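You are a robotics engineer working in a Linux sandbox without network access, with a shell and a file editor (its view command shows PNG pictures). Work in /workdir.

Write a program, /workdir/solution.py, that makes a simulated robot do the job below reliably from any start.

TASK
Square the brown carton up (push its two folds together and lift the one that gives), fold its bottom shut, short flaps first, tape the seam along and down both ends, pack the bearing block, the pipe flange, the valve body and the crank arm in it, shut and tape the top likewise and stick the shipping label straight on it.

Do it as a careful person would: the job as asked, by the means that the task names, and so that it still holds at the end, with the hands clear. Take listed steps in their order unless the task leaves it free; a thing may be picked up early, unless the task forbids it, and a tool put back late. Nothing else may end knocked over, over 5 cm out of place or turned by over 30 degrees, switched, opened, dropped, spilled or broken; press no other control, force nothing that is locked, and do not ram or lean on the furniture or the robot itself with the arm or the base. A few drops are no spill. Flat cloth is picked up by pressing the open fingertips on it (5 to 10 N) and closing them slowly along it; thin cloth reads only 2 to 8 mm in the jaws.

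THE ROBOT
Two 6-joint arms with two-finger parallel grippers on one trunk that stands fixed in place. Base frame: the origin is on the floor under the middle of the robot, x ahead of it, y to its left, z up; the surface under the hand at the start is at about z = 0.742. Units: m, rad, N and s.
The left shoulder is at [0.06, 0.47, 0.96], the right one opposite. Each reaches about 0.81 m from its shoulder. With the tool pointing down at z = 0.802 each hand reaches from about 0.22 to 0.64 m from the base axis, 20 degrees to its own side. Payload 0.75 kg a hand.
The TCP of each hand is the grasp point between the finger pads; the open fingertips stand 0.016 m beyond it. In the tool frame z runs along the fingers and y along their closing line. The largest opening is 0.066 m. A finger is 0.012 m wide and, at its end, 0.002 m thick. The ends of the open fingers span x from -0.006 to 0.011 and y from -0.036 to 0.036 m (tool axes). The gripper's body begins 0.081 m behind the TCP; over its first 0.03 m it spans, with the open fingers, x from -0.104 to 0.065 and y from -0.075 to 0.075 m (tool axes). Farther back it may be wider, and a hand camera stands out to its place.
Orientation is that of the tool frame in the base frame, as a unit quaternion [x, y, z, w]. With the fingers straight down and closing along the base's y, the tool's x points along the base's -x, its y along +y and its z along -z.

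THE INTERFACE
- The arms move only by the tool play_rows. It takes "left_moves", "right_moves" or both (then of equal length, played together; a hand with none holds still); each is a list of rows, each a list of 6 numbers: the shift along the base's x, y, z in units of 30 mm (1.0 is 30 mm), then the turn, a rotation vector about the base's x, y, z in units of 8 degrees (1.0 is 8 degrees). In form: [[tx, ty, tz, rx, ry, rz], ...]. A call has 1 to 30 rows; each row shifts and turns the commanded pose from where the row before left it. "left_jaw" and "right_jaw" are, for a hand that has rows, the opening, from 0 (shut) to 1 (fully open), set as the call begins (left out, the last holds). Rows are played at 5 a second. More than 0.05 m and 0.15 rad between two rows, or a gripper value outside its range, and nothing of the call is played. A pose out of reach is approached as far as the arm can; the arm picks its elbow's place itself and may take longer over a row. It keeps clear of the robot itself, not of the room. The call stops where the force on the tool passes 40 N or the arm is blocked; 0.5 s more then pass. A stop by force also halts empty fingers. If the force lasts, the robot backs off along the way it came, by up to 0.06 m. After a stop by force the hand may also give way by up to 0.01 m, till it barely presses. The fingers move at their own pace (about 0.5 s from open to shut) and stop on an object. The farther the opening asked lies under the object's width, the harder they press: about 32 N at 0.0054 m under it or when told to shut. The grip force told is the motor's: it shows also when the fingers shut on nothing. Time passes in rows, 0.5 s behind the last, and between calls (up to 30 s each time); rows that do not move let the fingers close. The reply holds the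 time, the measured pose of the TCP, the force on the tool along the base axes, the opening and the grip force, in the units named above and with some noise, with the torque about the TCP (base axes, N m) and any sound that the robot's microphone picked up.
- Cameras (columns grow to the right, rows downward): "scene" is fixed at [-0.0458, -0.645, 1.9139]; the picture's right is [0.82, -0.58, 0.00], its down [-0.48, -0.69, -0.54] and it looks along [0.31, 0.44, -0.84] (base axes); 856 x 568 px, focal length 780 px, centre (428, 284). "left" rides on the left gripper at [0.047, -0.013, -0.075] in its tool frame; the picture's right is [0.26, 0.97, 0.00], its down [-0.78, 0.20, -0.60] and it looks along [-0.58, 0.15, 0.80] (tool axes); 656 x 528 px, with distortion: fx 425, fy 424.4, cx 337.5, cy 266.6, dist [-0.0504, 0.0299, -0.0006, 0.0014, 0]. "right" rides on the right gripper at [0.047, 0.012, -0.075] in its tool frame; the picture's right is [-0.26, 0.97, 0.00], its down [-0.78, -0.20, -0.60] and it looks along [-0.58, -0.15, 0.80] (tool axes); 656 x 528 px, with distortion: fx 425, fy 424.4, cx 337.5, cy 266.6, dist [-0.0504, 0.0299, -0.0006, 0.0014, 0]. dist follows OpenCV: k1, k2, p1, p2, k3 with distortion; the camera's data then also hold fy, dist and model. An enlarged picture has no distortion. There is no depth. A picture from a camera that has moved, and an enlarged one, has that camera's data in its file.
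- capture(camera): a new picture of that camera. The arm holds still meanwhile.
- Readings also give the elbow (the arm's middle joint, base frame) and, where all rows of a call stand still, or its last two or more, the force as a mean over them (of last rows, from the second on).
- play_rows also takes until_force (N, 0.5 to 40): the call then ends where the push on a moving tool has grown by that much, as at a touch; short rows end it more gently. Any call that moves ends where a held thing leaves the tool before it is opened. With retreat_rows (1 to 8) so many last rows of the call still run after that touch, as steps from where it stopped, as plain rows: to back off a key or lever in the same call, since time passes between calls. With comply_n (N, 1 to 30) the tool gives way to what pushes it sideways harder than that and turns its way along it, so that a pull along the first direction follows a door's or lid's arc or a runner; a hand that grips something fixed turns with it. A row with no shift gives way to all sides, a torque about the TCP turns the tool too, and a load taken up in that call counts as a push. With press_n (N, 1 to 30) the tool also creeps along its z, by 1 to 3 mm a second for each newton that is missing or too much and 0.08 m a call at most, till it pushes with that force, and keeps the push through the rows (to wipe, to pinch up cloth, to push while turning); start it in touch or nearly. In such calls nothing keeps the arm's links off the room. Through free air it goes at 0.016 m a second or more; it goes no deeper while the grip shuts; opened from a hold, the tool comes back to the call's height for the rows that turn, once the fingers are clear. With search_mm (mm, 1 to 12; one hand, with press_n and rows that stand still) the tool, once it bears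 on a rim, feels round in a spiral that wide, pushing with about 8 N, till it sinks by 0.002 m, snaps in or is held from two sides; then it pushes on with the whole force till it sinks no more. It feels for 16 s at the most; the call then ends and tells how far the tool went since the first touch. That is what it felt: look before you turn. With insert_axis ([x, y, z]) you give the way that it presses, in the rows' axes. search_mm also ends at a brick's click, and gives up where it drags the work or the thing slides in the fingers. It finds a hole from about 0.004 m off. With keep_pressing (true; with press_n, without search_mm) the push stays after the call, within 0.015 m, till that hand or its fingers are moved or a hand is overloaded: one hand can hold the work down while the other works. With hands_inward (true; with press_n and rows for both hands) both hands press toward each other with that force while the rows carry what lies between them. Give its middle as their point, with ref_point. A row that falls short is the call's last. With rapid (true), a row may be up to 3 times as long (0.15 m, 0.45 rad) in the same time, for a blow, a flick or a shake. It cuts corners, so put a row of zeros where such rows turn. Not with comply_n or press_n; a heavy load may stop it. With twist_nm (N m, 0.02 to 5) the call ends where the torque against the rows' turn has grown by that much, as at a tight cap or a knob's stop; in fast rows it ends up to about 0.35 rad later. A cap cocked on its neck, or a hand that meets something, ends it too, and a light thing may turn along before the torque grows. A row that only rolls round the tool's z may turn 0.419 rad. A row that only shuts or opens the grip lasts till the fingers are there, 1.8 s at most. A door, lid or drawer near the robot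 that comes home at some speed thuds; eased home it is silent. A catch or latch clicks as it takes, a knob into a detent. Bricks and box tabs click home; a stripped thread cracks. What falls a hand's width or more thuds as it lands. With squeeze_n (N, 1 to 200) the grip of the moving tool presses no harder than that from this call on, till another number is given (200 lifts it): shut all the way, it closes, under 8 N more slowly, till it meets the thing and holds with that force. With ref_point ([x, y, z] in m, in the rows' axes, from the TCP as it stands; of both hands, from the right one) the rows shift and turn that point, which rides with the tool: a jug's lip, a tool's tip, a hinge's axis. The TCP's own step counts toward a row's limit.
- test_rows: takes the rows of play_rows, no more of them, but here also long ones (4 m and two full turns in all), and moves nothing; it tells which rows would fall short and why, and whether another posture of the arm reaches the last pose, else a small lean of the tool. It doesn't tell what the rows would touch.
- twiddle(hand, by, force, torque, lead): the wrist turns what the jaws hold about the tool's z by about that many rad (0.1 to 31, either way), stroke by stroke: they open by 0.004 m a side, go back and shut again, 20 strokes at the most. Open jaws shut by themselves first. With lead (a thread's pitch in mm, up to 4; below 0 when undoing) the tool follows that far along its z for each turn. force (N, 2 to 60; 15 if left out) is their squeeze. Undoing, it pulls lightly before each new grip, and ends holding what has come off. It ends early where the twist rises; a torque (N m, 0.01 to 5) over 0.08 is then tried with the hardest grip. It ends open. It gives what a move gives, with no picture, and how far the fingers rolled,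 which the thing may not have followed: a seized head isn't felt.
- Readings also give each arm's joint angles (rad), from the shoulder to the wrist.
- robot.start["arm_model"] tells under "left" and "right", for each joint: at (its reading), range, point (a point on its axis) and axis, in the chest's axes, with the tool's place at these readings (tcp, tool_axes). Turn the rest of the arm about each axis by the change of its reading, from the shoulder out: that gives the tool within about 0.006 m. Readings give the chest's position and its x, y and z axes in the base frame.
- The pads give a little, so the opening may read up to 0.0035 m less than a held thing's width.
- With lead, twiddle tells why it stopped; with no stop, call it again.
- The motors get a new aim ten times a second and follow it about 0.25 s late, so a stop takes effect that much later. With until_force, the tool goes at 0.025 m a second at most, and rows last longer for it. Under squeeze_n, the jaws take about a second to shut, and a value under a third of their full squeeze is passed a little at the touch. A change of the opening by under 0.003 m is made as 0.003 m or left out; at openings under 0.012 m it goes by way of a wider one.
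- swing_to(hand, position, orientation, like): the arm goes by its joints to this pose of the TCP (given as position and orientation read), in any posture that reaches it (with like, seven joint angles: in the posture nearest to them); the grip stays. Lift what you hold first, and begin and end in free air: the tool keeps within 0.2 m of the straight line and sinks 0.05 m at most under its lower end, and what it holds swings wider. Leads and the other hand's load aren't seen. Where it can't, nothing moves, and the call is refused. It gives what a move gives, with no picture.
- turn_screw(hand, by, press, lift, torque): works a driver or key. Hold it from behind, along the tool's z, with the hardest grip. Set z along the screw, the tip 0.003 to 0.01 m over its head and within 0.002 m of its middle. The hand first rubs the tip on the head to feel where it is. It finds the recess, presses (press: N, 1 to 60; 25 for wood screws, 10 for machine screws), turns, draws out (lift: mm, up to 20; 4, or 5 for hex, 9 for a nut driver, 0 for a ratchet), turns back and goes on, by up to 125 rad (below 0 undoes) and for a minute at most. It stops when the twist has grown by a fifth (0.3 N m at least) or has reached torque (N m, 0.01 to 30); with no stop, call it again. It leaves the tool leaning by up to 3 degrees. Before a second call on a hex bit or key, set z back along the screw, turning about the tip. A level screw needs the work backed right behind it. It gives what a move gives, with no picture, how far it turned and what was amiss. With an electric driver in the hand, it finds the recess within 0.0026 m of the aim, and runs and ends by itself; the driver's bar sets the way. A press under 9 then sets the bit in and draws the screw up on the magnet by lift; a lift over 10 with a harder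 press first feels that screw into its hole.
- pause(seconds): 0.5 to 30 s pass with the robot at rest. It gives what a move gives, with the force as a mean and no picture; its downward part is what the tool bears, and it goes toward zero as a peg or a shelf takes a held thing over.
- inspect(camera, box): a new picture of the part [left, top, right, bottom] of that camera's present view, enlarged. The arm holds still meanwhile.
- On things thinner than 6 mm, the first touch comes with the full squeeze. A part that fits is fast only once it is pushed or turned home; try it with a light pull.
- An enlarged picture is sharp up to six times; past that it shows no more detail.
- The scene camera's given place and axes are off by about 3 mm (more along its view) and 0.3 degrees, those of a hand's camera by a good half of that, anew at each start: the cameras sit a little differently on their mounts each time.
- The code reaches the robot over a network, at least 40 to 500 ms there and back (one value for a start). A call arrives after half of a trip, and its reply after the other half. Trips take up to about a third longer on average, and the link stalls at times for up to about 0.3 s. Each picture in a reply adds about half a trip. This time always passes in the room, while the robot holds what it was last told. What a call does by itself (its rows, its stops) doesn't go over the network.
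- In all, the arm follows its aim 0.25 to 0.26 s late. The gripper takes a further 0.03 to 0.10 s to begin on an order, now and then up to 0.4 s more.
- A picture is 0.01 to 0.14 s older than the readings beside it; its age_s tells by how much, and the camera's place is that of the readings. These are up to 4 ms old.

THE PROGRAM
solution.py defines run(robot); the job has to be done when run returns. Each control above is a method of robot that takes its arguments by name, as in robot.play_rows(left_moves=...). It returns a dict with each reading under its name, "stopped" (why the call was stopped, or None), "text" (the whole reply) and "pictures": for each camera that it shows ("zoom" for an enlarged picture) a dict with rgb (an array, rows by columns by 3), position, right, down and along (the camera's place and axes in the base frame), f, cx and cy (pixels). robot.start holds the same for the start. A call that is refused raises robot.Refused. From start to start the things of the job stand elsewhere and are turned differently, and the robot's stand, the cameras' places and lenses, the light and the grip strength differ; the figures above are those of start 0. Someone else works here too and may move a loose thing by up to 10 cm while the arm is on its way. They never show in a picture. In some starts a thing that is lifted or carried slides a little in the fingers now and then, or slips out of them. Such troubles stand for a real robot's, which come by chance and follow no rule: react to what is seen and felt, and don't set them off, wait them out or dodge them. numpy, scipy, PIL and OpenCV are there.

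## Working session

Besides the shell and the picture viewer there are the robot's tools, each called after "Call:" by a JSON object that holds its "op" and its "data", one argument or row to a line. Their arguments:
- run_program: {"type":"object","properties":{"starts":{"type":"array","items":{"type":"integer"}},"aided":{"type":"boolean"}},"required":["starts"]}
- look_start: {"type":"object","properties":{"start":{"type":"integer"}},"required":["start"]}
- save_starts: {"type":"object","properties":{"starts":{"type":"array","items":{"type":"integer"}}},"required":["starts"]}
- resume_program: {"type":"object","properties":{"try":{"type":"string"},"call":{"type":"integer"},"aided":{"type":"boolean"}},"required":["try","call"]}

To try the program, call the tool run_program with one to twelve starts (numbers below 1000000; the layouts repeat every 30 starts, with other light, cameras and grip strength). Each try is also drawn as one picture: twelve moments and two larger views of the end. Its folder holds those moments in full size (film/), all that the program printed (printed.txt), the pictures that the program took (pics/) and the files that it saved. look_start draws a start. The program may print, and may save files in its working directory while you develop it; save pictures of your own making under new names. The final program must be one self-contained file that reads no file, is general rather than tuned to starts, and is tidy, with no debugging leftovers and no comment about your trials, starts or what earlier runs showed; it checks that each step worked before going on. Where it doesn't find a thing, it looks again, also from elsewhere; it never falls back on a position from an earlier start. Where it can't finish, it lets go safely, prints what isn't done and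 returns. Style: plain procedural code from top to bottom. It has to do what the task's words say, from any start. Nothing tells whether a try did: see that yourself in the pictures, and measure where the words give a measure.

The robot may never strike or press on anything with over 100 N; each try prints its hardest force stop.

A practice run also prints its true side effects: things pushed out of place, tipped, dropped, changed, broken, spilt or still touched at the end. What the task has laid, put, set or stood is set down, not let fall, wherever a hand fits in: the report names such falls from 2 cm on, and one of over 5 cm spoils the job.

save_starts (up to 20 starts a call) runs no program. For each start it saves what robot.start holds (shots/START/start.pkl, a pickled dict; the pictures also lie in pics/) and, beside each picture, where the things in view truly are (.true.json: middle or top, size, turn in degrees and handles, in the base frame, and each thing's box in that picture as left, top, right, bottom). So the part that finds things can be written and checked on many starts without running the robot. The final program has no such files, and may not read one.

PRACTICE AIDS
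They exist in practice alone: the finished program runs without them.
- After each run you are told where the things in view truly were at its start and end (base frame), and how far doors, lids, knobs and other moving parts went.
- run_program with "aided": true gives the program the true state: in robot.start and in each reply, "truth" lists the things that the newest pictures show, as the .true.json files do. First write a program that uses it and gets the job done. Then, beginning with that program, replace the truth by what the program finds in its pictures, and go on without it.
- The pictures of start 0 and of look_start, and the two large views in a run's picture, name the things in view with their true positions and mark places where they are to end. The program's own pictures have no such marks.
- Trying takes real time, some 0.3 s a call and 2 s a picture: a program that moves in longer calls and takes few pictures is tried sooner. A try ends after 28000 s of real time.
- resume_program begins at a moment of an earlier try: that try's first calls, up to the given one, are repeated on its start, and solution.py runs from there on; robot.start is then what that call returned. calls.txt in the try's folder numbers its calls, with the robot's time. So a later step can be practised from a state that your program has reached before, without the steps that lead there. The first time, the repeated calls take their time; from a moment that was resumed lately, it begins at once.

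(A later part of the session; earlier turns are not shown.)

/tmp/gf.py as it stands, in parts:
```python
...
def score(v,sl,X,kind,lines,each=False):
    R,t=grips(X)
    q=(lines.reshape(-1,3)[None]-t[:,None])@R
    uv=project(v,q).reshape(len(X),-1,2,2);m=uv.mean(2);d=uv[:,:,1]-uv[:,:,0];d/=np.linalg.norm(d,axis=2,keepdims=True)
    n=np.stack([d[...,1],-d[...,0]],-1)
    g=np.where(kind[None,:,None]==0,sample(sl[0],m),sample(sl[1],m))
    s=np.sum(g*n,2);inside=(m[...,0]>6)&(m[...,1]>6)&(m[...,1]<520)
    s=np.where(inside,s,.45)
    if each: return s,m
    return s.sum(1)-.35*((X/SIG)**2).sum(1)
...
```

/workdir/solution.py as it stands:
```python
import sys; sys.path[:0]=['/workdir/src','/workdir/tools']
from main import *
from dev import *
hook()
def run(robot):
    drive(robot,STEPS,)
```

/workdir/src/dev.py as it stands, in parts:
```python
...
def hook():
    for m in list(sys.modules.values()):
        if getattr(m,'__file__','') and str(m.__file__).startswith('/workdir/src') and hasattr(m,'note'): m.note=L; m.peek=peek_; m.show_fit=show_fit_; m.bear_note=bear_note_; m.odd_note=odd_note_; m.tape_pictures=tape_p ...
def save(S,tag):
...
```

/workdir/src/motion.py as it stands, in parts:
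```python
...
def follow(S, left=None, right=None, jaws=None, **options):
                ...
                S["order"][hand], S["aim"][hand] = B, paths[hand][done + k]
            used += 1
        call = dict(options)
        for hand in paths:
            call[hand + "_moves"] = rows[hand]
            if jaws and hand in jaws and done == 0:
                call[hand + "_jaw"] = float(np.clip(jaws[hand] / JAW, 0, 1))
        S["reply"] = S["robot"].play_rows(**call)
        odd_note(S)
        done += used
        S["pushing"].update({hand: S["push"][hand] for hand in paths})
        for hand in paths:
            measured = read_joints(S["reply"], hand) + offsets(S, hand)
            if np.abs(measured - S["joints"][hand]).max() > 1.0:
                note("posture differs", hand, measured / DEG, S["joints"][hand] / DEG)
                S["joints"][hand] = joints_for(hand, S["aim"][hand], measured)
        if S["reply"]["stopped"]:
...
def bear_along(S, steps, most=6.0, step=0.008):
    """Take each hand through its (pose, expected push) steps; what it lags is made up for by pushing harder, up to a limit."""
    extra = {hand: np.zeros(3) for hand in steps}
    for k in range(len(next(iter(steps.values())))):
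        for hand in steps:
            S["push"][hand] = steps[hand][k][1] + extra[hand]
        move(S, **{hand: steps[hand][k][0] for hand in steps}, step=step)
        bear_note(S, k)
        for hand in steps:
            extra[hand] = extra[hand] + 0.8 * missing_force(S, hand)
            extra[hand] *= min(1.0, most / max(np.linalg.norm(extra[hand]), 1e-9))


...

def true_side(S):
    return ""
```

```bash
cd /workdir/src; cat carton.py
```

```text
from survey import *

# ---------------------------------------------------------------- finding the carton in any stance

FLAP_KEYS = [(wall, end) for end in (-1, 1) for wall in WALLS]
UPPER_FLAPS = FLAP_KEYS[:4]
SHUT = np.pi / 2


def carton_state(stance, x, y, yaw, fold=np.pi / 2, flaps=None):
    return {"stance": stance, "place": vec(x, y, yaw), "fold": fold, "flaps": dict(flaps or {})}


def middle_frame(box):
    """Frame in the middle between the walls, with the axes of the carton's own."""
    x, y, yaw = box["place"]
    tip_, z = {"lying": (0.0, BOARD + WIDTH / 2 * np.sin(box["fold"])), "bottom up": (-np.pi / 2, HALF_LONG + FLAP),
               "upright": (-np.pi / 2, HALF_LONG + BOARD / 2)}[box["stance"]]
    return pose((x, y, MAT_Z + z), rz(yaw - np.pi / 2) @ rot(EX * tip_))


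def front_frame(box):
    return middle_frame(box) @ pose(-WIDTH / 2 * vec(np.cos(box["fold"]), 0, np.sin(box["fold"])))


def box_solids(box):
    return carton_solids(front_frame(box), box["fold"], box["flaps"])


def surface_points(solids, count=5):
    """Points spread through a set of blocks."""
    share = np.random.default_rng(0).uniform(0.04, 0.96, (len(solids), count * count, 3))
    return (solids[:, :1] + np.einsum("kni,kij->knj", share, solids[:, [4, 2, 1]] - solids[:, :1])).reshape(-1, 3)


def best_place(views, name, points, centre, shifts, turns):
    """The shift and turn about the centre that put the most of the points on the colour in all views, and that share."""
    best = (-1.0, None, None)
    for turn in turns:
        moved = ((points - centre) @ rz(turn).T + centre)[None] + shifts[:, None]
        total = 0.0
        for view in views:
            known = np.where(view["hidden"] > 0, np.float32(0.6), colour(view, name))
            total = total + sample(cv2.copyMakeBorder(known, 1, 1, 1, 1, cv2.BORDER_CONSTANT, value=0.5), project(view, moved) + 1).mean(1)
        total = total / len(views) - 0.05 * np.linalg.norm(shifts, axis=1) - 0.01 * abs(turn)
        best = max(best, (total.max(), shifts[np.argmax(total)], turn), key=lambda b: b[0])
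    return best[1], best[2], best[0]


def searched(box, views):
    """The carton moved to where the views show its colour."""
    shift, turn, _ = best_place(views, "card", surface_points(box_solids(box), 3), middle_frame(box)[:3, 3], shift_grid(0.13, 0.013), np.arange(-40, 41, 8) * DEG)
    return box | {"place": box["place"] + (*shift[:2], turn)}


def fit_carton(S, box, views, loose=(), fold_spread=0.1):
    """Fit the carton's place, the angle of its walls and of the loose flaps. Returns it and the share of its outline that agrees."""
    def state(x):
        return carton_state(box["stance"], *x[:4], box["flaps"] | dict(zip(loose, x[4:])))

    start = np.concatenate([box["place"], [box["fold"]], [box["flaps"].get(key, 0.0) for key in loose]])
    sigma = np.concatenate([vec(0.03, 0.03, 0.15, fold_spread), np.full(len(loose), 0.3)])
    x, _, counts = fit_outlines(S, lambda x: [("card", box_solids(state(x)))], start, sigma, views, (30, 20, 12, 8, 5, 4), 8)
    return state(x), counts[:, 1].sum() / max(counts[:, 0].sum(), 60)


def lookout(hand, target, swing=0.0, distance=0.40):
    """A pose on the hand's own side from which its camera sees the target."""
    bearing = np.arctan2(*(target - shoulder(hand))[1::-1]) + swing
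    return viewing_pose(hand, target, distance, leaning(15 * DEG, bearing, bearing + np.pi / 2))


def find_carton(S, *guesses, hands=HANDS, loose=(), fold_spread=0.1):
    """Look at the carton with these hands and the scene camera, from other places too if need be. The first guess is the likeliest."""
    best = (guesses[0], 0.0)
    for swing in (0.0, 25 * DEG, -20 * DEG):
        target = middle_frame(best[0] if best[1] > 0.4 else guesses[0])[:3, 3]
        attempt(S, travel, **{hand: lookout(hand, target, SIDE[hand] * swing) for hand in hands}, floor=1.03, jaws={hand: JAW for hand in hands})
        rest(S)
        views = [look(S, hand) for hand in hands] + [look_closely(S, target + block((-0.17, -0.2, -0.1), (0.17, 0.2, 0.14)))]
        for moved in (lambda guess: guess, lambda guess: searched(guess, views), lambda guess: guess | {"place": best[0]["place"]}):
            if best[1] < 0.82:
                fits = [fit_carton(S, moved(guess), views, loose, fold_spread) for guess in guesses]
                note("shares", [round(fit[1], 2) for fit in fits])
                best = max([best, fits[0]] + [(box, share - 0.02) for box, share in fits[1:]], key=lambda fit: fit[1])
        note("carton is", best[0]["stance"], best[0]["place"][:2], np.round(vec(best[0]["place"][2], best[0]["fold"], *(best[0]["flaps"][key] for key in loose)) / DEG, 1), round(best[1], 2))
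        show_fit(views, [("card", box_solids(best[0]))])
        if best[1] > 0.65:
            break
    if best[1] < 0.45:
        raise Trouble("the carton can't be made out")
    S["box"], S["views"] = best[0], views
    return best[0]


# ---------------------------------------------------------------- standing the carton on end


def roof_grip(box, along, rolled):
    """The fingers reach over the upper long flap and pinch the wall behind its crease."""
    return front_frame(box) @ wall_frames(box["fold"])["back"] @ pose((along, -HALF_LONG - 0.001, -BOARD / 2), axes(EY, -EZ if rolled else EZ))


def standing_poses(box, goal, along, rolled):
    """The hand's way from the lying carton's roof to where the carton stands with that end up."""
    first, last = roof_grip(box, along, rolled), roof_grip(goal | {"fold": box["fold"]}, along, rolled)
    pitch, yaw = -np.pi / 2 * middle_frame(box)[:3, 0], goal["place"][2] - box["place"][2]
    ahead = first[:3, 2]
    poses = [shifted(turned(first, tilt * DEG * np.cross(EZ, ahead), first[:3, 3]), up * EZ - back * ahead)
             for tilt, back, up in ((18, 0.115, 0.10), (18, 0.115, 0), (12, 0.03, 0), (0, 0, 0), (0, 0, 0.05))]
    for s in np.linspace(0, 1, 9)[1:]:
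        drop = (2 * HALF_LONG + FLAP) * np.sin(s * np.pi / 2) + (WIDTH + BOARD) * np.cos(s * np.pi / 2)
        p = first[:3, 3] + s * (last[:3, 3] - first[:3, 3])
        poses.append(pose((p[0], p[1], MAT_Z + drop + 0.05), rz(s * s * yaw) @ rot(s * pitch) @ first[:3, :3]))
    return poses + [last, shifted(last, 0.11 * EZ)]


def plan_standing(box, goal):
    """The hand that takes the carton best, its way, and how well it reaches along that."""
    ways = [(hand, standing_poses(box, goal | {"place": goal["place"] - (0, 0, back)}, along, rolled))
            for hand in HANDS for back in (0, np.pi) for along in (0, -0.05, 0.05) for rolled in (False, True)]
    hand, poses = max(ways, key=lambda way: min(0.7, ease(*way)[0]))
    return hand, poses, ease(hand, poses)[0]


def stand_on_end(S, box, goal):
    """Take the lying carton by its roof and stand it up with its near end on top."""
    hand, poses, score = plan_standing(box, goal)
    note("stand", hand, score)
    travel(S, **{hand: poses, other_hand(hand): parked(other_hand(hand))}, floor=0.96, jaws={hand: 0.05})
    go(S, hand, poses[1])
    settle(S, hand)
    go(S, hand, poses[2:4], step=0.015, turn=0.08)
    settle(S, hand, within=0.003)
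    peek(S, "in")
    set_jaw(S, hand, 0.0, 5)
    note("width", width(S, hand))
    S["taken"][hand] = (poses[3], BOARD)
    go(S, hand, poses[4], step=0.012)
    go(S, hand, poses[5:-2], step=0.02, turn=0.1)
    go(S, hand, shifted(poses[-2], 0.012 * EZ), step=0.012)
    settle(S, hand)
    feel(S, hand, -EZ, 0.024, behind=0.002)
    peek(S, "down")
    release(S, hand, 0.035)
    go(S, hand, shifted(S["aim"][hand], 0.115 * EZ), step=0.02)


# ---------------------------------------------------------------- turning the carton over between two hands

SIDE_GRIP = vec(0, 0.014, 0)


def bearing_of(v):
    return np.arctan2(v[1], v[0])


def flipping_frames(box, goal, sense):
    """Frames on the line between the hands, as the carton goes up, over and down, with the share of the turn."""
    start, end = middle_frame(box) @ pose(SIDE_GRIP), middle_frame(goal) @ pose(-SIDE_GRIP)
    corners = block((-LENGTH / 2, -HALF_LONG - BOARD, 0), (LENGTH / 2 + BOARD, HALF_LONG + FLAP, 0)) - SIDE_GRIP
    frames = []
    for s in np.linspace(0, 1, 15):
        R = rz(s * (goal["place"][2] - box["place"][2])) @ start[:3, :3] @ rz(sense * s * np.pi)
        p = start[:3, 3] + s * (end[:3, 3] - start[:3, 3])
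        frames.append((pose((p[0], p[1], MAT_Z + 0.022 - (corners @ R[2]).min()), R), s))
    return [(start, 0.0)] + frames + [(pose(end[:3, 3], frames[-1][0][:3, :3]), 1.0)]


def inward_of(hand, T):
    return -SIDE[hand] * T[:3, 2]


def side_poses(hand, frames, tilt, aside, closing, turning):
    """A hand's fingertips on its long wall all the way: two of them that turn with the carton, or both as one pivot."""
    poses = []
    for T, s in frames:
        inward = inward_of(hand, T)
        if turning:
            across = T[:3, :3] @ vec(np.cos(closing), np.sin(closing), 0)
            down = T[:3, :3] @ vec(-np.sin(closing), np.cos(closing), 0) * np.sign(np.cos(closing))
            roll = tilt * np.cos(s * np.pi) + aside
            R = axes(np.cos(roll) * inward + np.sin(roll) * down, across)
        else:
            R = leaning(np.pi / 2 - tilt, bearing_of(inward) + aside, bearing_of(inward) + aside + closing)
        poses.append(tip_pose(T[:3, 3] - inward * (WIDTH / 2 + BOARD + 0.005 * abs(R[:, 0] @ inward)), R))
    return poses


def obstacles(S, *but):
    """Blocks round the things that lie on the bench."""
    return np.concatenate([solids for name, solids in S["solids"].items() if name not in but])


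def room_over_bench(S, T, opening=0.0):
    """How far the hand keeps from the bench and from the things on it."""
    solids = at(T, hand_solids(opening))
    lowest = solids[2:, :, 2].min()
    return lowest - MAT_Z if lowest > 0.85 else min(lowest - MAT_Z, clearance(solids, obstacles(S)))


def plan_side(S, hand, frames, turning):
    def room(poses):
        worst = 1.0
        for k in (0, -1, -3, -5, 3):
            body, T, inward = at(poses[k], hand_solids(0.0)[2:].reshape(-1, 3)), frames[k][0], inward_of(hand, frames[k][0])
            off = (T[:3, 3] - body) @ inward - WIDTH / 2 - BOARD
            worst = min(worst, off.min() / 0.02, room_over_bench(S, shifted(poses[k], -0.01 * inward), JAW * turning) / 0.025)
        return worst

    def square_on(poses):
        return (0.29 - max(abs(T[:3, 0] @ inward_of(hand, F) + 0.03) for T, (F, _) in zip(poses, frames))) / 0.04

    turns = [(t, a, c) for c in (0, 180, 15, 195, -15, 165) for t, a in ((13, -2), (13, 2), (15, -2), (15, 2), (10, 0))] if turning else [
        (t, a, c) for a in (0, 20, -20, 35, -35) for t in (35, 45, 25) for c in (0, 180, 30, 210, -30, 150, 60, 240, -60, 120, 90, -90)]
    return best_of((side_poses(hand, frames, *vec(*turn) * DEG, turning) for turn in turns), square_on, lambda poses: ease(hand, poses[::2])[0] / 0.7, room)


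def plan_turn_over(S, box, goal):
    plans = []
    for sense in (1, -1):
        frames = flipping_frames(box, goal, sense)
        for turner in HANDS:
            sides = {hand: plan_side(S, hand, frames, hand == turner) for hand in HANDS}
            plans.append((min(side[1] for side in sides.values()), turner, frames, {hand: side[0] for hand, side in sides.items()}))
            note("turn over", sense, turner, [side[1] for side in sides.values()])
    return max(plans, key=lambda plan: plan[0])


def carry_between(S, frames, poses, turner=None, force=6.0):
    """Squeeze the carton between the hands and take it through the frames, as long as it stays between them."""
    def apart(k, out, up=0.0):
        return [shifted(poses[hand][k], up * EZ - out * inward_of(hand, frames[k][0])) for hand in HANDS]

    def squeeze(k, newton):
        S["push"] = {hand: newton * inward_of(hand, frames[k][0]) for hand in HANDS}

    def held():
        note("span", np.linalg.norm(tip(S, "left") - tip(S, "right")) - WIDTH - 2 * BOARD, lag(S, "left")[:3] * 1000, lag(S, "right")[:3] * 1000)
        return abs(np.linalg.norm(tip(S, "left") - tip(S, "right")) - WIDTH - 2 * BOARD) < 0.016

    travel(S, *apart(0, 0.045, 0.12), floor=0.96, jaws={hand: JAW * (hand == turner) for hand in HANDS})
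    move(S, *apart(0, 0.03, 0.01))
    move(S, *apart(0, 0.012), step=0.01)
    settle(S, *HANDS)
    move(S, *apart(0, 0.0), step=0.004)
    squeeze(0, force)
    follow(S, *([T] * 4 for T in apart(0, 0.0)))
    peek(S, "held")
    for k in range(1, len(frames)):
        if not held():
            break
        squeeze(k, force)
        move(S, *apart(k, 0.0, -0.004 * (turner is not None and k == len(frames) - 1)), step=0.008, turn=0.08)
    squeeze(k, 0.0)
    move(S, *(shifted(S["aim"][hand], -0.015 * inward_of(hand, frames[k][0]) + 0.008 * EZ) for hand in HANDS), step=0.005)
    peek(S, "down")
    move(S, *(shifted(S["aim"][hand], 0.13 * EZ - 0.04 * inward_of(hand, frames[k][0])) for hand in HANDS))


def turn_over(S, box, goal):
    _, turner, frames, poses = plan_turn_over(S, box, goal)
    carry_between(S, frames, poses, turner)


def shift_carton(S, box, goal):
    """Slide the standing carton to a better place between the two hands."""
    level = pose((0, -0.03 * (box["stance"] == "upright"), 0))
    first, last = middle_frame(box) @ level, middle_frame(goal) @ level
    frames = [(blend(first, last, s), s) for s in np.linspace(0, 1, 6)]
    sides = {hand: plan_side(S, hand, frames, False) for hand in HANDS}
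    note("shift", [side[1] for side in sides.values()])
    carry_between(S, frames, {hand: side[0] for hand, side in sides.items()})
```

```bash
cd /workdir/src; cat flaps.py square.py
```

```text
from things import *

# ---------------------------------------------------------------- folding the upper flaps of the standing carton

LONG_FLAP = {"left": "back", "right": "front"}
CREASE_MOMENT = {"left": 0.20, "right": 0.20, "front": 0.29, "back": 0.29}
SPRING_BACK, OVERBENT = 57 * DEG, 143
HOLD_OPENING, HOLD_PLACE, HOLD_FORCE = 0.036, -0.064, 14.0


def crease(box, wall, angle=0.0):
    """Frame on an upper flap's crease: x along it, -y out to the flap's tip, z out of its inner face."""
    return front_frame(box) @ flap_frame(wall_frames(box["fold"]), wall, -1, angle)


def flap_angle(box, wall):
    return box["flaps"].get((wall, -1), 0.0) / DEG


def with_flaps(box, degrees, *walls):
    return box | {"flaps": box["flaps"] | {(wall, -1): degrees * DEG for wall in walls}}


def solids_without(box, *walls):
    keep = [3 * k + n for k, wall in enumerate(WALLS) for n in range(3) if n != 1 or wall not in walls]
    return box_solids(box)[keep]


def room_for(T, others, opening=0.0):
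    return clearance(at(T, hand_solids(opening)), others)


def over_carton(box, ahead, aside, twist):
    """Tool axes with the fingers down and the wrist leant to the carton's far end and to its left; untwisted, the jaws close across it."""
    return rz(box["place"][2] - np.pi / 2) @ rot((-aside, ahead, 0)) @ rz(twist) @ axes(-EZ, EY)


def bending_step(box, wall, R, face, degrees, out, along=0.0, off=0.0, opening=0.0):
    """The pose at which the fingers just touch a flap's outer (-1) or inner (1) face, and the push that holds it at that angle.

    Open jaws straddle the flap and bear on it with their hind finger."""
    frame = crease(box, wall, degrees * DEG)
    hind = face * np.sign(R[:, 1] @ crease(box, wall)[:3, 2])
    T = tip_pose(at(frame, (along, -out, 0)) - hind * opening / 2 * R[:, 1], R)
    ends = at(inv(frame) @ T, hand_solids(opening)[[int(hind < 0)] if opening else [0, 1]])
    points = (ends[:, ::2, None] + np.linspace(0, 1, 25)[:, None] * (ends[:, 1::2] - ends[:, ::2])[:, :, None]).reshape(-1, 3)
    touch = min(points[points[:, 1] > -FLAP], key=lambda p: face * p[2])
    bent = np.clip(-face * (degrees - flap_angle(box, wall)) * DEG / SPRING_BACK, 0, 1)
    away = (BOARD / 2 - face * touch[2]) * frame[:3, 2] + off * crease(box, wall, max(degrees, 0) * DEG)[:3, 2]
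    return shifted(T, face * away), face * frame[:3, 2] * CREASE_MOMENT[wall] * bent / touch[1]


def remembering(make):
    """The same function of an array, keeping its last result."""
    last = {}

    def made(x):
        if last.get("x") is not x:
            last.update(x=x, result=make(x))
        return last["result"]
    return made


def come_to_flaps(S, steps, jaws, up):
    """Both hands come down from above to their first steps."""
    above = {hand: eased(hand, shifted(steps[hand][0][0], up * EZ)) for hand in HANDS}
    travel(S, **above, floor=at(above["right"], TIP)[2], jaws=jaws)
    settle(S, *HANDS, within=0.005, tries=1)
    peek(S, "above")
    move(S, *(steps[hand][0][0] for hand in HANDS), step=0.02)
    settle(S, *HANDS)
    peek(S, "start")


def short_flap_steps(box, x, marks):
    """Both hands' steps for their leans and twists, first and last, and their place on the flaps."""
    steps = {}
    for hand, (first, last) in zip(HANDS, x[:12].reshape(2, 2, 3)):
        steps[hand] = [bending_step(box, hand, over_carton(box, *(first + np.clip((a - 60) / 80, 0, 1) * (last - first))), -1, a, x[13], SIDE[hand] * x[12], off)
                       for a, off in marks]
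    return steps


def plan_short_flaps(box):
    others, angles = solids_without(box, "left", "right"), (0, 50, 80, 110, OVERBENT)
    poses = remembering(lambda x: {hand: [T for T, _ in steps] for hand, steps in short_flap_steps(box, x, [(a, 0.0) for a in angles]).items()})

    def gripping(x):
        normals = np.abs([crease(box, hand, angles[k] * DEG)[:3, 2] @ poses(x)[hand][k][:3, :3] for hand in HANDS for k in (2, 4)])
        return [(x[13] - 0.03) / 0.004, (0.05 - x[13]) / 0.004, (0.6 - normals[:, 0].max()) / 0.1, (0.85 - normals[:, 1].max()) / 0.08,
                (0.6 - np.abs(np.diff(x[:12].reshape(2, 2, 3), axis=1)).max()) / 0.1]

    starts = [np.append(vec(*turns) * DEG, (along, 0.035)) for *turns, along in (
        (-25, 9, 288, 0, 13, 265, 3, 3, 274, -2, 14, 273, 0.034), (-28, 5, 92, -1, -7, 92, -8, -10, 91, 0, -8, 86, -0.011),
        (-25, 1, 248, 0, -3, 271, 8, -17, 67, -1, -9, 88, 0.022), (-23, 0, 274, 1, 3, 269, 4, -19, 289, 0, -6, 269, 0.037))]
    x, score = climb(starts, [0.06, 0.06, 0.12] * 4 + [0.006, 0.002], gripping, lambda x: [ease(hand, poses(x)[hand])[0] / 0.5 for hand in HANDS],
                     lambda x: [room_for(T, others) / 0.008 for hand in HANDS for T in poses(x)[hand][2:]],
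                     lambda x: [room_for(A, at(B, hand_solids(0.0))) / 0.015 for A, B in zip(poses(x)["left"][1:], poses(x)["right"][1:])])
    note("short plan", score, x[:12] / DEG, x[12:])
    return x


def fold_short_flaps(S, box):
    """The hands fold a short flap each, against one another, and bend it far in, since it springs back."""
    x, first = plan_short_flaps(box), min(0.0, *(flap_angle(box, hand) for hand in HANDS))
    steps = short_flap_steps(box, x, [(first, 0.018), (first, 0.003)] + [(a, 0.0) for a in range(OVERBENT, int(first) + 5, -11)[::-1]] + [(OVERBENT, 0.0)] * 3)
    come_to_flaps(S, steps, {hand: 0.0 for hand in HANDS}, 0.085)
    bear_along(S, {hand: steps[hand][1:] for hand in HANDS})
    peek(S, "bent")
    behind = max(np.linalg.norm(lag(S, hand)[:3]) for hand in HANDS)
    note("bent", [(S["push"][hand], lag(S, hand)[:3] * 1000) for hand in HANDS])
    rest(S, 10)
    steps = short_flap_steps(with_flaps(box, 85, *HANDS), x, [(125, 0.0), (108, 0.0), (90, 0.002), (75, 0.01)])
    bear_along(S, steps, most=0.0)
    move(S, *(eased(hand, shifted(S["aim"][hand], 0.10 * EZ), 0.59) for hand in HANDS), step=0.02)
    peek(S, "free")
    if behind > 0.016:
        raise Trouble("the fingers didn't get down into the carton")


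def left_flap_step(box, x, degrees, out=FLAP - HOLD_OPENING / 2, off=0.0):
    """The left jaws straddle their flap, so that they end with a finger on each long flap."""
    return bending_step(box, "back", over_carton(box, x[0], 0, x[1]), -1, degrees, out - min(degrees, 0) / 5000, -HOLD_PLACE, off, HOLD_OPENING)


def low_on_left_flap(box):
    """The lowest place on the left flap at which the jaws still straddle it."""
    return max(0.025, FLAP - (HOLD_OPENING - 0.008) / np.sin(max(flap_angle(box, "back"), 1) * DEG))


def right_flap_step(box, x, degrees, off=0.0):
    return bending_step(box, "front", over_carton(box, *x[2:5]), -1, degrees, x[5] - min(degrees, 0) / 3000, HOLD_PLACE + x[6], off * (1.3 - min(degrees, 0) / 30))


def plan_long_flaps(box):
    low = low_on_left_flap(box)
    poses = remembering(lambda x: {"left": [left_flap_step(box, x, *mark)[0] for mark in ((flap_angle(box, "back"), low, 0.01), (max(10, flap_angle(box, "back")), low), (60,), (90,))],
                                   "right": [right_flap_step(box, x, *mark)[0] for mark in ((flap_angle(box, "front"), 0.01), (60,), (90,), (90,))]})
    starts = [np.append(vec(-45, left, 10, -40, right) * DEG, (0.04, 0.004)) for left in (0, 180) for right in range(0, 360, 45)]
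    x, score = climb(starts, (0, 0, 0.08, 0.08, 0.15, 0.002, 0.003),
                     lambda x: [(x[5] - 0.034) / 0.006, (0.014 - abs(x[6])) / 0.007, (0.62 - abs(poses(x)["right"][-1][2, 0])) / 0.1, (0.95 - np.hypot(*x[2:4])) / 0.1],
                     lambda x: [ease(hand, poses(x)[hand])[0] / 0.5 for hand in HANDS],
                     lambda x: [room_for(A, at(B, hand_solids(0.0)), HOLD_OPENING) / 0.012 for A, B in zip(poses(x)["left"][1:], poses(x)["right"][1:])])
    note("long plan", score, x[:5] / DEG, x[5:])
    return x


def angles_up_to(first, last):
    return np.linspace(first, last, max(2, int((last - first) / 11)) + 1)[1:]


def fold_long_flaps(S, box):
    """The right hand folds its flap against the left one, low on the other flap; then it holds the carton down, and the left hand folds and holds both."""
    x, left, right, low = plan_long_flaps(box), flap_angle(box, "back"), flap_angle(box, "front"), low_on_left_flap(box)
    steps = {"left": [left_flap_step(box, x, left, low, off) for off in (0.011, 0.001)], "right": [right_flap_step(box, x, right, off) for off in (0.011, 0.001)]}
    stops = [left_flap_step(box, x, degrees, low) for degrees in np.arange(left, max(left, 0) + 15)]
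    for degrees in (*angles_up_to(right, 90), 90):
        steps["right"].append(right_flap_step(box, x, degrees))
        steps["left"].append(next((stop for stop in stops if np.hypot(*stop[1][:2]) >= 0.8 * np.hypot(*steps["right"][-1][1][:2])), stops[-1]))
    come_to_flaps(S, steps, {"left": HOLD_OPENING, "right": 0.0}, 0.085)
    bear_along(S, {hand: steps[hand][1:] for hand in HANDS}, most=4.0)
    S["push"] = {"left": np.zeros(3), "right": -HOLD_FORCE * EZ}
    move(S, [left_flap_step(box, x, left, *mark)[0] for mark in ((low, 0.004), (FLAP - HOLD_OPENING / 2, 0.004))], S["aim"]["right"], step=0.008)
    peek(S, "right down")
    bear_along(S, {"left": [left_flap_step(box, x, degrees) for degrees in (*angles_up_to(left, 90), 90)]}, most=4.0)
    S["push"] = {"left": -HOLD_FORCE * EZ, "right": np.zeros(3)}
    move(S, [S["aim"]["left"]] * 3, S["aim"]["right"])
    go(S, "right", shifted(S["aim"]["right"], 0.06 * EZ - 0.04 * S["aim"]["right"][:3, 2]), step=0.015)
    note("held", lag(S, "left") * 1000)
    peek(S, "held")


def hold_long_flaps(S, box):
    """The left hand comes down on the shut flaps."""
    T = left_flap_step(box, plan_long_flaps(box), 90)[0]
    travel(S, left=shifted(T, 0.05 * EZ), floor=at(T, TIP)[2] + 0.05, jaws={"left": HOLD_OPENING})
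    go(S, "left", shifted(T, 0.012 * EZ))
    settle(S, "left")
    S["push"]["left"] = -HOLD_FORCE * EZ
    go(S, "left", T, step=0.003)


def swinging_steps(box, x, last, shares):
    steps = {}
    for hand, turn in zip(HANDS, x.reshape(2, 3)):
        first = flap_angle(box, LONG_FLAP[hand])
        steps[hand] = [bending_step(box, LONG_FLAP[hand], over_carton(box, *turn), -np.sign(last), first + share * (last - first), 0.054, off=off) for share, off in shares]
    return steps


def swing_long_flaps(S, box, last):
    """Bend both long flaps to an angle, outward or inward, and let them spring back."""
    poses = remembering(lambda x: {hand: [T for T, _ in steps] for hand, steps in swinging_steps(box, x, last, [(0, 0.01), (1, 0.0)]).items()})
    lean = 10 if last < 0 else 30
    starts = [vec(0, lean, left, 0, -lean, right) * DEG for left in (90, -90) for right in (90, -90)]
    x, score = climb(starts, [0.06, 0.06, 0.12] * 2, lambda x: [ease(hand, poses(x)[hand])[0] / 0.5 for hand in HANDS],
                     lambda x: [room_for(poses(x)[hand][0], solids_without(box, "front", "back")) / 0.01 for hand in HANDS],
                     lambda x: [room_for(A, at(B, hand_solids(0.0))) / 0.02 for A, B in zip(poses(x)["left"], poses(x)["right"])])
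    note("swing plan", score, x / DEG)
    steps = swinging_steps(box, x, last, [(0, 0.01)] + [(share, 0.0) for share in np.linspace(0, 1, 7)] + [(1, 0.0)])
    come_to_flaps(S, steps, {hand: 0.0 for hand in HANDS}, 0.065)
    bear_along(S, {hand: steps[hand][1:] for hand in HANDS}, most=3.0)
    peek(S, "swung")
    S["push"] = {hand: np.zeros(3) for hand in HANDS}
    move(S, *([steps[hand][5][0], steps[hand][3][0], shifted(steps[hand][1][0], 0.06 * EZ)] for hand in HANDS), step=0.015)
    peek(S, "free")
from label import *

# ---------------------------------------------------------------- squaring up

FOLD_LIMIT = 135 * DEG
# Tilt, bearing of the fingers and bearing of their closing line, as the left hand turns out of the rising wall's way.
LEFT_TURNS = vec((25, 31, -14), (24, 45, 30), (19, 80, 65), (12, 90, 90)) * DEG


def wedge_point(grip):
    """The end of the outer finger's pad, with the jaws open: the wedge that takes a fold at its hinge line."""
    return vec(0.004, SIDE[grip["hand"]] * (-1 if grip["rolled"] else 1) * JAW / 2, 0.016)


def wedge(S, grip):
    return at(inv(grip["frame"]), at(tool(S, grip["hand"]), wedge_point(grip)))


def wedge_pose(grip, u, z, tilt, towards, closing, out=0.0):
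    R = grip["frame"][:3, :3] @ ry(-SIDE[grip["hand"]] * out) @ leaning(tilt, towards, closing + (0.0 if grip["rolled"] else np.pi))
    return pose(at(grip["frame"], (u, grip["v"], z)) - R @ wedge_point(grip), R)


def upper_fold(left, fold):
    """Where the fold that gives lies, for the other one at u = left."""
    return vec(left + LENGTH + WIDTH * np.cos(fold), BOARD + WIDTH * np.sin(fold))


def turn_poses(grip, u):
    return [wedge_pose(grip, u - back, 0.001, *turn) for turn, back in zip(LEFT_TURNS, (0, 0.002, 0.004, 0.004))]


def stop_pose(grip, u, z, fold):
    """The left hand as a stop at the lower fold, leaning away as far as the rising wall needs."""
    return wedge_pose(grip, u, z, *LEFT_TURNS[-1], max(0.0, fold - (42 if grip["rolled"] else 54) * DEG))


def lifting_pose(grip, u, z, fold=0.0):
    return wedge_pose(grip, u, z, 18 * DEG, np.pi, 0.0, max(0.0, fold - 60 * DEG) / 4)


def squaring_grips(frame):
    """Where along its fold each hand takes it, and the way round that suits its arm best."""
    grips = []
    for hand, v in (("left", np.clip(0.15 * frame[0, 0], -0.03, 0.03)), ("right", -0.03)):
        ways = [{"hand": hand, "frame": frame, "v": v, "rolled": rolled} for rolled in (False, True)]
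        for grip in ways:
            if hand == "left":
                grip["poses"] = turn_poses(grip, -0.117) + [stop_pose(grip, u, 0.01, a * DEG) for u, a in ((-0.09, 55), (-0.06, 70), (-0.03, 84))]
            else:
                grip["poses"] = [lifting_pose(grip, *upper_fold(u, a * DEG), a * DEG) for u, a in ((-0.11, 0), (-0.02, 84), (-0.02, 135))]
        grips.append(max(ways, key=lambda grip: ease(hand, grip["poses"])[0]))
    return grips


def squeeze_folds(S, low, high, fold, force, down=0.0):
    """Set both hands to push along the line between the two folds."""
    along = low["frame"][:3, :3] @ unit(np.insert(upper_fold(0, fold), 1, high["v"] - low["v"]))
    force = min(force, strongest_push(S, "right", along))
    S["push"] = {"left": min(0.7 * force, strongest_push(S, "left", along) * 0.8) * along * vec(1, 1, 0) - down * EZ, "right": -force * along}


def spare(S, low, high, fold):
    """By how much the wedges stand farther apart than the folds would at this angle."""
    span = np.linalg.norm(wedge(S, high) - wedge(S, low))
    return span - np.hypot(np.linalg.norm(upper_fold(0, fold) - (0, BOARD)), high["v"] - low["v"])


def slide_onto_fold(S, high, start, end, level):
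    """Bring the right wedge in level, putting its height right on the way."""
    S["push"]["right"] = np.zeros(3)
    go(S, "right", lifting_pose(high, start, level), step=0.008)
    for u in np.arange(start - 0.005, end, -0.005):
        go(S, "right", lifting_pose(high, u, level), step=0.005)
        note("glide", wedge(S, high) * 1000, level * 1000)
        S["bias"]["right"][2] += np.clip(0.55 * (level - wedge(S, high)[2]), -0.003, 0.003)


def break_open(S, low, high, mat):
    """Push the flat carton's folds together at their hinge lines and lift the right one. Returns whether it gave."""
    for height in (0.0092, 0.0078, 0.0106, 0.0092):
        stop = wedge(S, low)[0]
        slide_onto_fold(S, high, min(stop + 0.412, 0.292), stop + 0.366, mat + height)
        u, _, z = wedge(S, high)
        squeeze_folds(S, low, high, FLAT_FOLD, 18.0, 9.0)
        move(S, turn_poses(low, stop)[0], [lifting_pose(high, u, z)] * 3)
        before = spare(S, low, high, FLAT_FOLD)
        move(S, turn_poses(low, stop)[0], lifting_pose(high, u - 0.002, z + 0.028), step=0.004)
        shrunk = before - spare(S, low, high, FLAT_FOLD)
        note("lifted", height, S["push"]["right"], wedge(S, low) * 1000, wedge(S, high) * 1000, before * 1000, shrunk * 1000)
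        peek(S, "lifted")
        if abs(before) < 0.008 and 0.001 < shrunk < 0.005:
            return True
        squeeze_folds(S, low, high, FLAT_FOLD, 3.0, 9.0)
        move(S, turn_poses(low, stop)[0], lifting_pose(high, u, z), step=0.005)
        if abs(before) > 0.008 or shrunk > 0.005:
            break
    return False


def raise_walls(S, low, high, fold):
    """Go on pushing the folds together till the walls stand upright, shoving the carton clear of the left side's things."""
    stop = wedge(S, low)[0]
    over = wedge(S, high)[2] - upper_fold(0, fold)[1]

    def lifted(angle, shift=0.0):
        return lifting_pose(high, *upper_fold(stop + 0.005 + shift, angle) + (0, over), angle)

    before = spare(S, low, high, fold)
    squeeze_folds(S, low, high, 38 * DEG, 6.0, 4.0)
    move(S, stop_pose(low, stop, 0.001, 0.0), [lifted(a) for a in np.linspace(fold, 38 * DEG, 4)[1:]], step=0.006)
    note("38", wedge(S, low) * 1000, wedge(S, high) * 1000, before, spare(S, low, high, 38 * DEG))
    peek(S, "38")
    if abs(spare(S, low, high, 38 * DEG) - before) > 0.009:
        squeeze_folds(S, low, high, fold, 3.0, 4.0)
        move(S, stop_pose(low, stop, 0.001, 0.0), lifted(fold), step=0.008)
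        return False
    squeeze_folds(S, low, high, 84 * DEG, 4.0)
    steps = [(a * DEG, 0.095 * (a - 38) / 46) for a in np.linspace(38, 84, 7)[1:]]
    move(S, [stop_pose(low, stop + shift, 0.007, a) for a, shift in steps], [lifted(a, shift) for a, shift in steps], step=0.008)
    note("84", wedge(S, low) * 1000, wedge(S, high) * 1000)
    peek(S, "84")
    return True


def overbend(S, low, high):
    """The right wedge alone takes the creases as far as they go, since they spring back, and lets them return."""
    turn, corner, left = high["frame"][:3, :3], wedge(S, high), wedge(S, low)[0] + 0.008
    fold = np.arccos(np.clip((corner[0] - left - LENGTH) / WIDTH, -1, 1))
    over = corner[2] - upper_fold(left, fold)[1]

    def sweep(start, end, press, drive):
        radial = turn @ vec(np.cos(end), 0, np.sin(end))
        S["push"]["right"] = -press * radial + drive * np.cross(radial, turn[:, 1])
        go(S, "right", [lifting_pose(high, *upper_fold(left, a) + (0, over), a) for a in np.linspace(start, end, 5)[1:]], step=0.008)
        note("sweep", end / DEG, wedge(S, high) * 1000, S["reply"]["right_contact_force"])

    sweep(fold, 90 * DEG, 12.0, 1.5)
    S["push"]["left"] = np.zeros(3)
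    go(S, "left", [shifted(S["aim"]["left"], k * turn @ vec(-0.04, 0, 0.07)) for k in (1, 3)])
    peek(S, "off")
    sweep(90 * DEG, 102 * DEG, 8.0, 1.5)
    sweep(102 * DEG, 116 * DEG, 1.0, 1.5)
    peek(S, "116")
    sweep(116 * DEG, FOLD_LIMIT, 0.0, 3.0)
    peek(S, "135")
    rest(S, 30)
    peek(S, "135")
    sweep(FOLD_LIMIT, 95 * DEG, 0.0, 0.0)
    go(S, "right", [shifted(S["aim"]["right"], turn @ vec(0.06, 0, up)) for up in (0.002, 0.06)], step=0.012)
    peek(S, "free")


def push_square(S, T, fold):
    """One go at squaring the carton that lies at T with its walls at this angle."""
    low, high = squaring_grips(T @ pose((0, 0, -BOARD)))
    flat = fold < 8 * DEG
    left, corner = turn_poses(low, -LENGTH / 2 - 0.007)[0 if flat else -1], upper_fold(-LENGTH / 2, fold)
    right, up = lifting_pose(high, corner[0] + 0.032, 0.0 if flat else corner[1]), 0.10 * EZ
    travel(S, [shifted(left, up)] + low["poses"][0 if flat else 3:], [shifted(right, up)] + high["poses"], jaws={"left": JAW, "right": JAW})
    move(S, [shifted(left, 0.02 * EZ), shifted(left, 0.01 * EZ)], [shifted(right, 0.02 * EZ), shifted(right, 0.01 * EZ)], step=0.02)
    settle(S, "left")
    S["push"]["left"] = -9 * EZ
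    go(S, "left", left, step=0.004)
    if flat:
        feel(S, "right", -EZ, 0.024)
        note("mat", wedge(S, high) * 1000)
        if not break_open(S, low, high, wedge(S, high)[2]):
            return
        fold = 12.5 * DEG
        squeeze_folds(S, low, high, fold, 10.0, 6.0)
        move(S, turn_poses(low, wedge(S, low)[0])[1:], S["aim"]["right"], turn=0.1)
        peek(S, "spun")
    else:
        slide_onto_fold(S, high, corner[0] + 0.032, wedge(S, low)[0] + corner[0] + LENGTH / 2, corner[1] - 0.002)
    if raise_walls(S, low, high, fold):
        overbend(S, low, high)


def lying_box(x, fold, shift=0.0):
    """The lying carton whose front wall has this place, shifted along its length."""
    return carton_state("lying", *at(lying(*x), (shift + WIDTH / 2 * np.cos(fold), 0, 0))[:2], x[2], fold)


def front_place(box):
    return vec(*front_frame(box)[:2, 3], box["place"][2])


def squaring_ratings(S, x):
    """How well the flat carton lies there for squaring: on the mat, within both arms' reach and with room for the hands."""
    low, high = squaring_grips(lying(*x) @ pose((0, 0, -BOARD)))
    things, stop = obstacles(S), at(lying(*x), (-LENGTH / 2 - 0.007, low["v"], 0))
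    return [ease("left", low["poses"])[0] / 0.55, ease("right", high["poses"])[0] / 0.7,
            *(MAT_SIZE / 2 - abs(stop[:2] - S["mat"])) / 0.012, (0.075 - abs(x[0] - S["mat"][0])) / 0.04,
            min(room_for(T, things, JAW) for T in (low["poses"][0], low["poses"][2], stop_pose(low, -0.117, 0.001, 0.0))) / 0.014,
            room_for(lifting_pose(high, 0.285, 0.0), things, JAW) / 0.010, clearance(flat_model(x)[0][1], things) / 0.012]


def drag_flat(S, start, goal):
    """Press on the flat carton with both hands and slide it over the mat."""
    frames, steps = [blend(lying(*start), lying(*goal), s) for s in np.linspace(0, 1, 6)], {}
    for hand, u, z in (("left", -0.05, 0.005), ("right", 0.105, 0.008)):
        grips = [tip_pose(vec(u, 0, z), leaning(20 * DEG, (1 - SIDE[hand]) * np.pi / 2 + SIDE[hand] * aside * DEG, closing * DEG))
                 for aside in (30, 60, 0) for closing in (90, -90, 60, -120, 120, -60)]
        grip = best_of(grips, lambda grip: (SIDE[hand] * (0.0275 - at(grip, HAND_HULL)[:, 0])).min() / 0.01,
                       lambda grip: ease(hand, [F @ grip for F in frames[::5]])[0] / 0.5, lambda grip: min(room_over_bench(S, F @ grip) for F in frames[::5]) / 0.015)[0]
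        pull = 1.2 * unit(at(frames[-1] @ grip, TIP) - at(frames[0] @ grip, TIP))
        steps[hand] = [(shifted(frames[0] @ grip, 0.015 * EZ), np.zeros(3))] + [(F @ grip, (k > 0) * pull - 5 * EZ) for k, F in enumerate(frames)] + [(frames[-1] @ grip, -2 * EZ)]
    come_to_flaps(S, steps, {hand: 0.0 for hand in HANDS}, 0.08)
    bear_along(S, {hand: steps[hand][1:] for hand in HANDS}, most=2.5)
    withdraw(S, *HANDS)


def square_up(S):
    """Square the carton, after sliding it to where the hands have room, till its walls stay near upright."""
    box, drags = S["box"], 0
    for _ in range(9):
        x, flat = front_place(box), box["fold"] < 8 * DEG
        note("ratings", np.round(squaring_ratings(S, x), 2))
        if flat and drags < 3 and min(squaring_ratings(S, x)) < 0.65:
            starts = [x] + [vec(ahead, aside, yaw * DEG) for ahead in S["mat"][0] + vec(-0.02, 0.02) for aside in (-0.03, 0.0, 0.03) for yaw in (-5, 5, 15)]
            goal, score = climb(starts, (0.012, 0.012, 0.05), lambda place: squaring_ratings(S, place), rounds=70)
            note("drag", goal, score, np.round(squaring_ratings(S, goal), 2))
            if min(squaring_ratings(S, goal)) > min(squaring_ratings(S, x)) + 0.2:
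                attempt(S, drag_flat, x, goal)
                box, drags = find_carton(S, lying_box(goal, FLAT_FOLD), box, fold_spread=0.01), drags + 1
                peek(S, "dragged")
                continue
        if attempt(S, push_square, lying(*x), FLAT_FOLD if flat else box["fold"]):
            withdraw(S, *HANDS)
        box = find_carton(S, *(lying_box(x, fold * DEG, shift) for fold, shift in ((86, 0.095), (2, 0), (18, 0), (35, 0.04), (60, 0.08))), fold_spread=0.25)
        peek(S, "squared")
        if box["fold"] > 76 * DEG:
            return
    raise Trouble("the carton doesn't stay square")
```

```bash
cd /workdir; cat > tools/build.py <<'EOF'
"""Join src/*.py into one file without the development hooks. usage: build.py [out]"""
import ast,re,sys,builtins
ORDER='geom vision motion survey carton things flaps parts gun seam label square main'.split()
HOOKS={'note','peek','show_fit','bear_note','odd_note','true_side','tape_pictures'}
def stripped(name):
    text=open(f'/workdir/src/{name}.py').read();lines=text.split('\n');drop=set()
    for n in ast.walk(ast.parse(text)):
        hook=isinstance(n,ast.Expr) and isinstance(n.value,ast.Call) and getattr(n.value.func,'id','') in HOOKS
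        stub=isinstance(n,ast.FunctionDef) and n.name in HOOKS
        local=isinstance(n,ast.ImportFrom) and n.module in ORDER
        if hook or stub or local: drop|=set(range(n.lineno-1,n.end_lineno))
    return '\n'.join(l for k,l in enumerate(lines) if k not in drop and not l.endswith('# dev')).strip('\n')
head=open('/workdir/src/HEAD.txt').read()
text=re.sub(r'\n{4,}','\n\n\n',head+'\n\n\n'.join(stripped(n) for n in ORDER))+'\n'
tree=ast.parse(text)
used={n.id for n in ast.walk(tree) if isinstance(n,ast.Name) and isinstance(n.ctx,ast.Load)}
top=[]
for n in tree.body:
    if isinstance(n,(ast.FunctionDef,ast.ClassDef)): top.append(n.name)
    elif isinstance(n,ast.Assign): top+=[t.id for x in n.targets for t in ast.walk(x) if isinstance(t,ast.Name)]
    elif isinstance(n,(ast.Import,ast.ImportFrom)): top+=[a.asname or a.name for a in n.names]
print('unused:',[t for t in top if t not in used and t!='run'],'twice:',sorted({t for t in top if top.count(t)>1}))
for f in tree.body:
    if isinstance(f,ast.FunctionDef):
        st={n.id for n in ast.walk(f) if isinstance(n,ast.Name) and isinstance(n.ctx,ast.Store)}|{n.arg for n in ast.walk(f) if isinstance(n,ast.arg)}|{n.name for n in ast.walk(f) if isinstance(n,(ast.FunctionDef,ast.ExceptHandler)) and n is not f and n.name}
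        ld={n.id for n in ast.walk(f) if isinstance(n,ast.Name) and isinstance(n.ctx,ast.Load)}
        if st-ld-{'_'}: print('  idle in',f.name,sorted(st-ld-{'_'}))
        un=ld-st-set(top)-set(dir(builtins))
        if un: print('  UNDEFINED in',f.name,un)
        sh=(st&set(top))
        if sh: print('  shadows in',f.name,sorted(sh))
out=sys.argv[1] if len(sys.argv)>1 else '/workdir/solution.py'
open(out,'w').write(text);print(text.count('\n'),'lines, longest',max(map(len,text.split('\n'))))
EOF
cat > src/HEAD.txt <<'EOF'
"""Square a flat carton up, shut and tape its bottom, pack four parts, shut and tape its top and label it.

The program calibrates its cameras and joints on the flat carton, finds each thing by fitting its outline to the
pictures, and leads the soft joints by what they bear. S is a dict that holds the robot and all that is known.
Lengths are in metres, angles in radians unless named degrees, and poses are 4 x 4 matrices in the base frame.
"""
EOF
python3 tools/build.py /tmp/built.py
```

```text
unused: ['back_project'] twice: []
  shadows in finger_solids ['tip', 'width']
  shadows in camera_pose ['tool']
  shadows in fit_outlines ['chain']
  shadows in robot_solids ['tool', 'width']
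  idle in survey ['score']
  idle in stand_on_end ['score']
  shadows in shape ['colour']
  idle in plan_short_flaps ['score']
  idle in plan_long_flaps ['score']
  idle in swing_long_flaps ['score']
  idle in plan_packing ['score']
  shadows in roller_at ['run']
  shadows in taping_pose ['run']
  shadows in roll_to ['run']
  shadows in bear_on ['run']
  shadows in set_roller ['run']
  shadows in roll_on ['run']
  shadows in tape_face ['run']
  shadows in round_edge ['run']
  shadows in cut_tape ['run']
  shadows in lay_tape ['run']
  idle in end_view ['score']
  idle in take_label ['score']
  idle in square_up ['score']
2544 lines, longest 184
```

```bash
cd /workdir; sed -i 's/n=np.stack(\[d\[...,1\],-d\[...,0\]\],-1)/n=np.stack([-d[...,1],d[...,0]],-1)/; s/s=np.where(inside,s,.45)/s=np.where(inside,s,.3)/' /tmp/gf.py; time python3 /tmp/gf.py
```

```text
[ 3.   0.7 40.6  0.7 -2.7 -0.3  2.7 -0.2 -0.6  0.4  0.2 91.5] [12.4  7.3  5.8  0.1  2.7  0.7  1.4  0.6  1.2  0.5  0.4 42. ]
45 [1.  1.3] [9.2 7.4]
22 [ 3.  -3.4] [4.1 5.1]
39 [5.5 2.3] [17.4  7.4]
real	0m18.193s
user	0m18.103s
sys	0m0.467s
```

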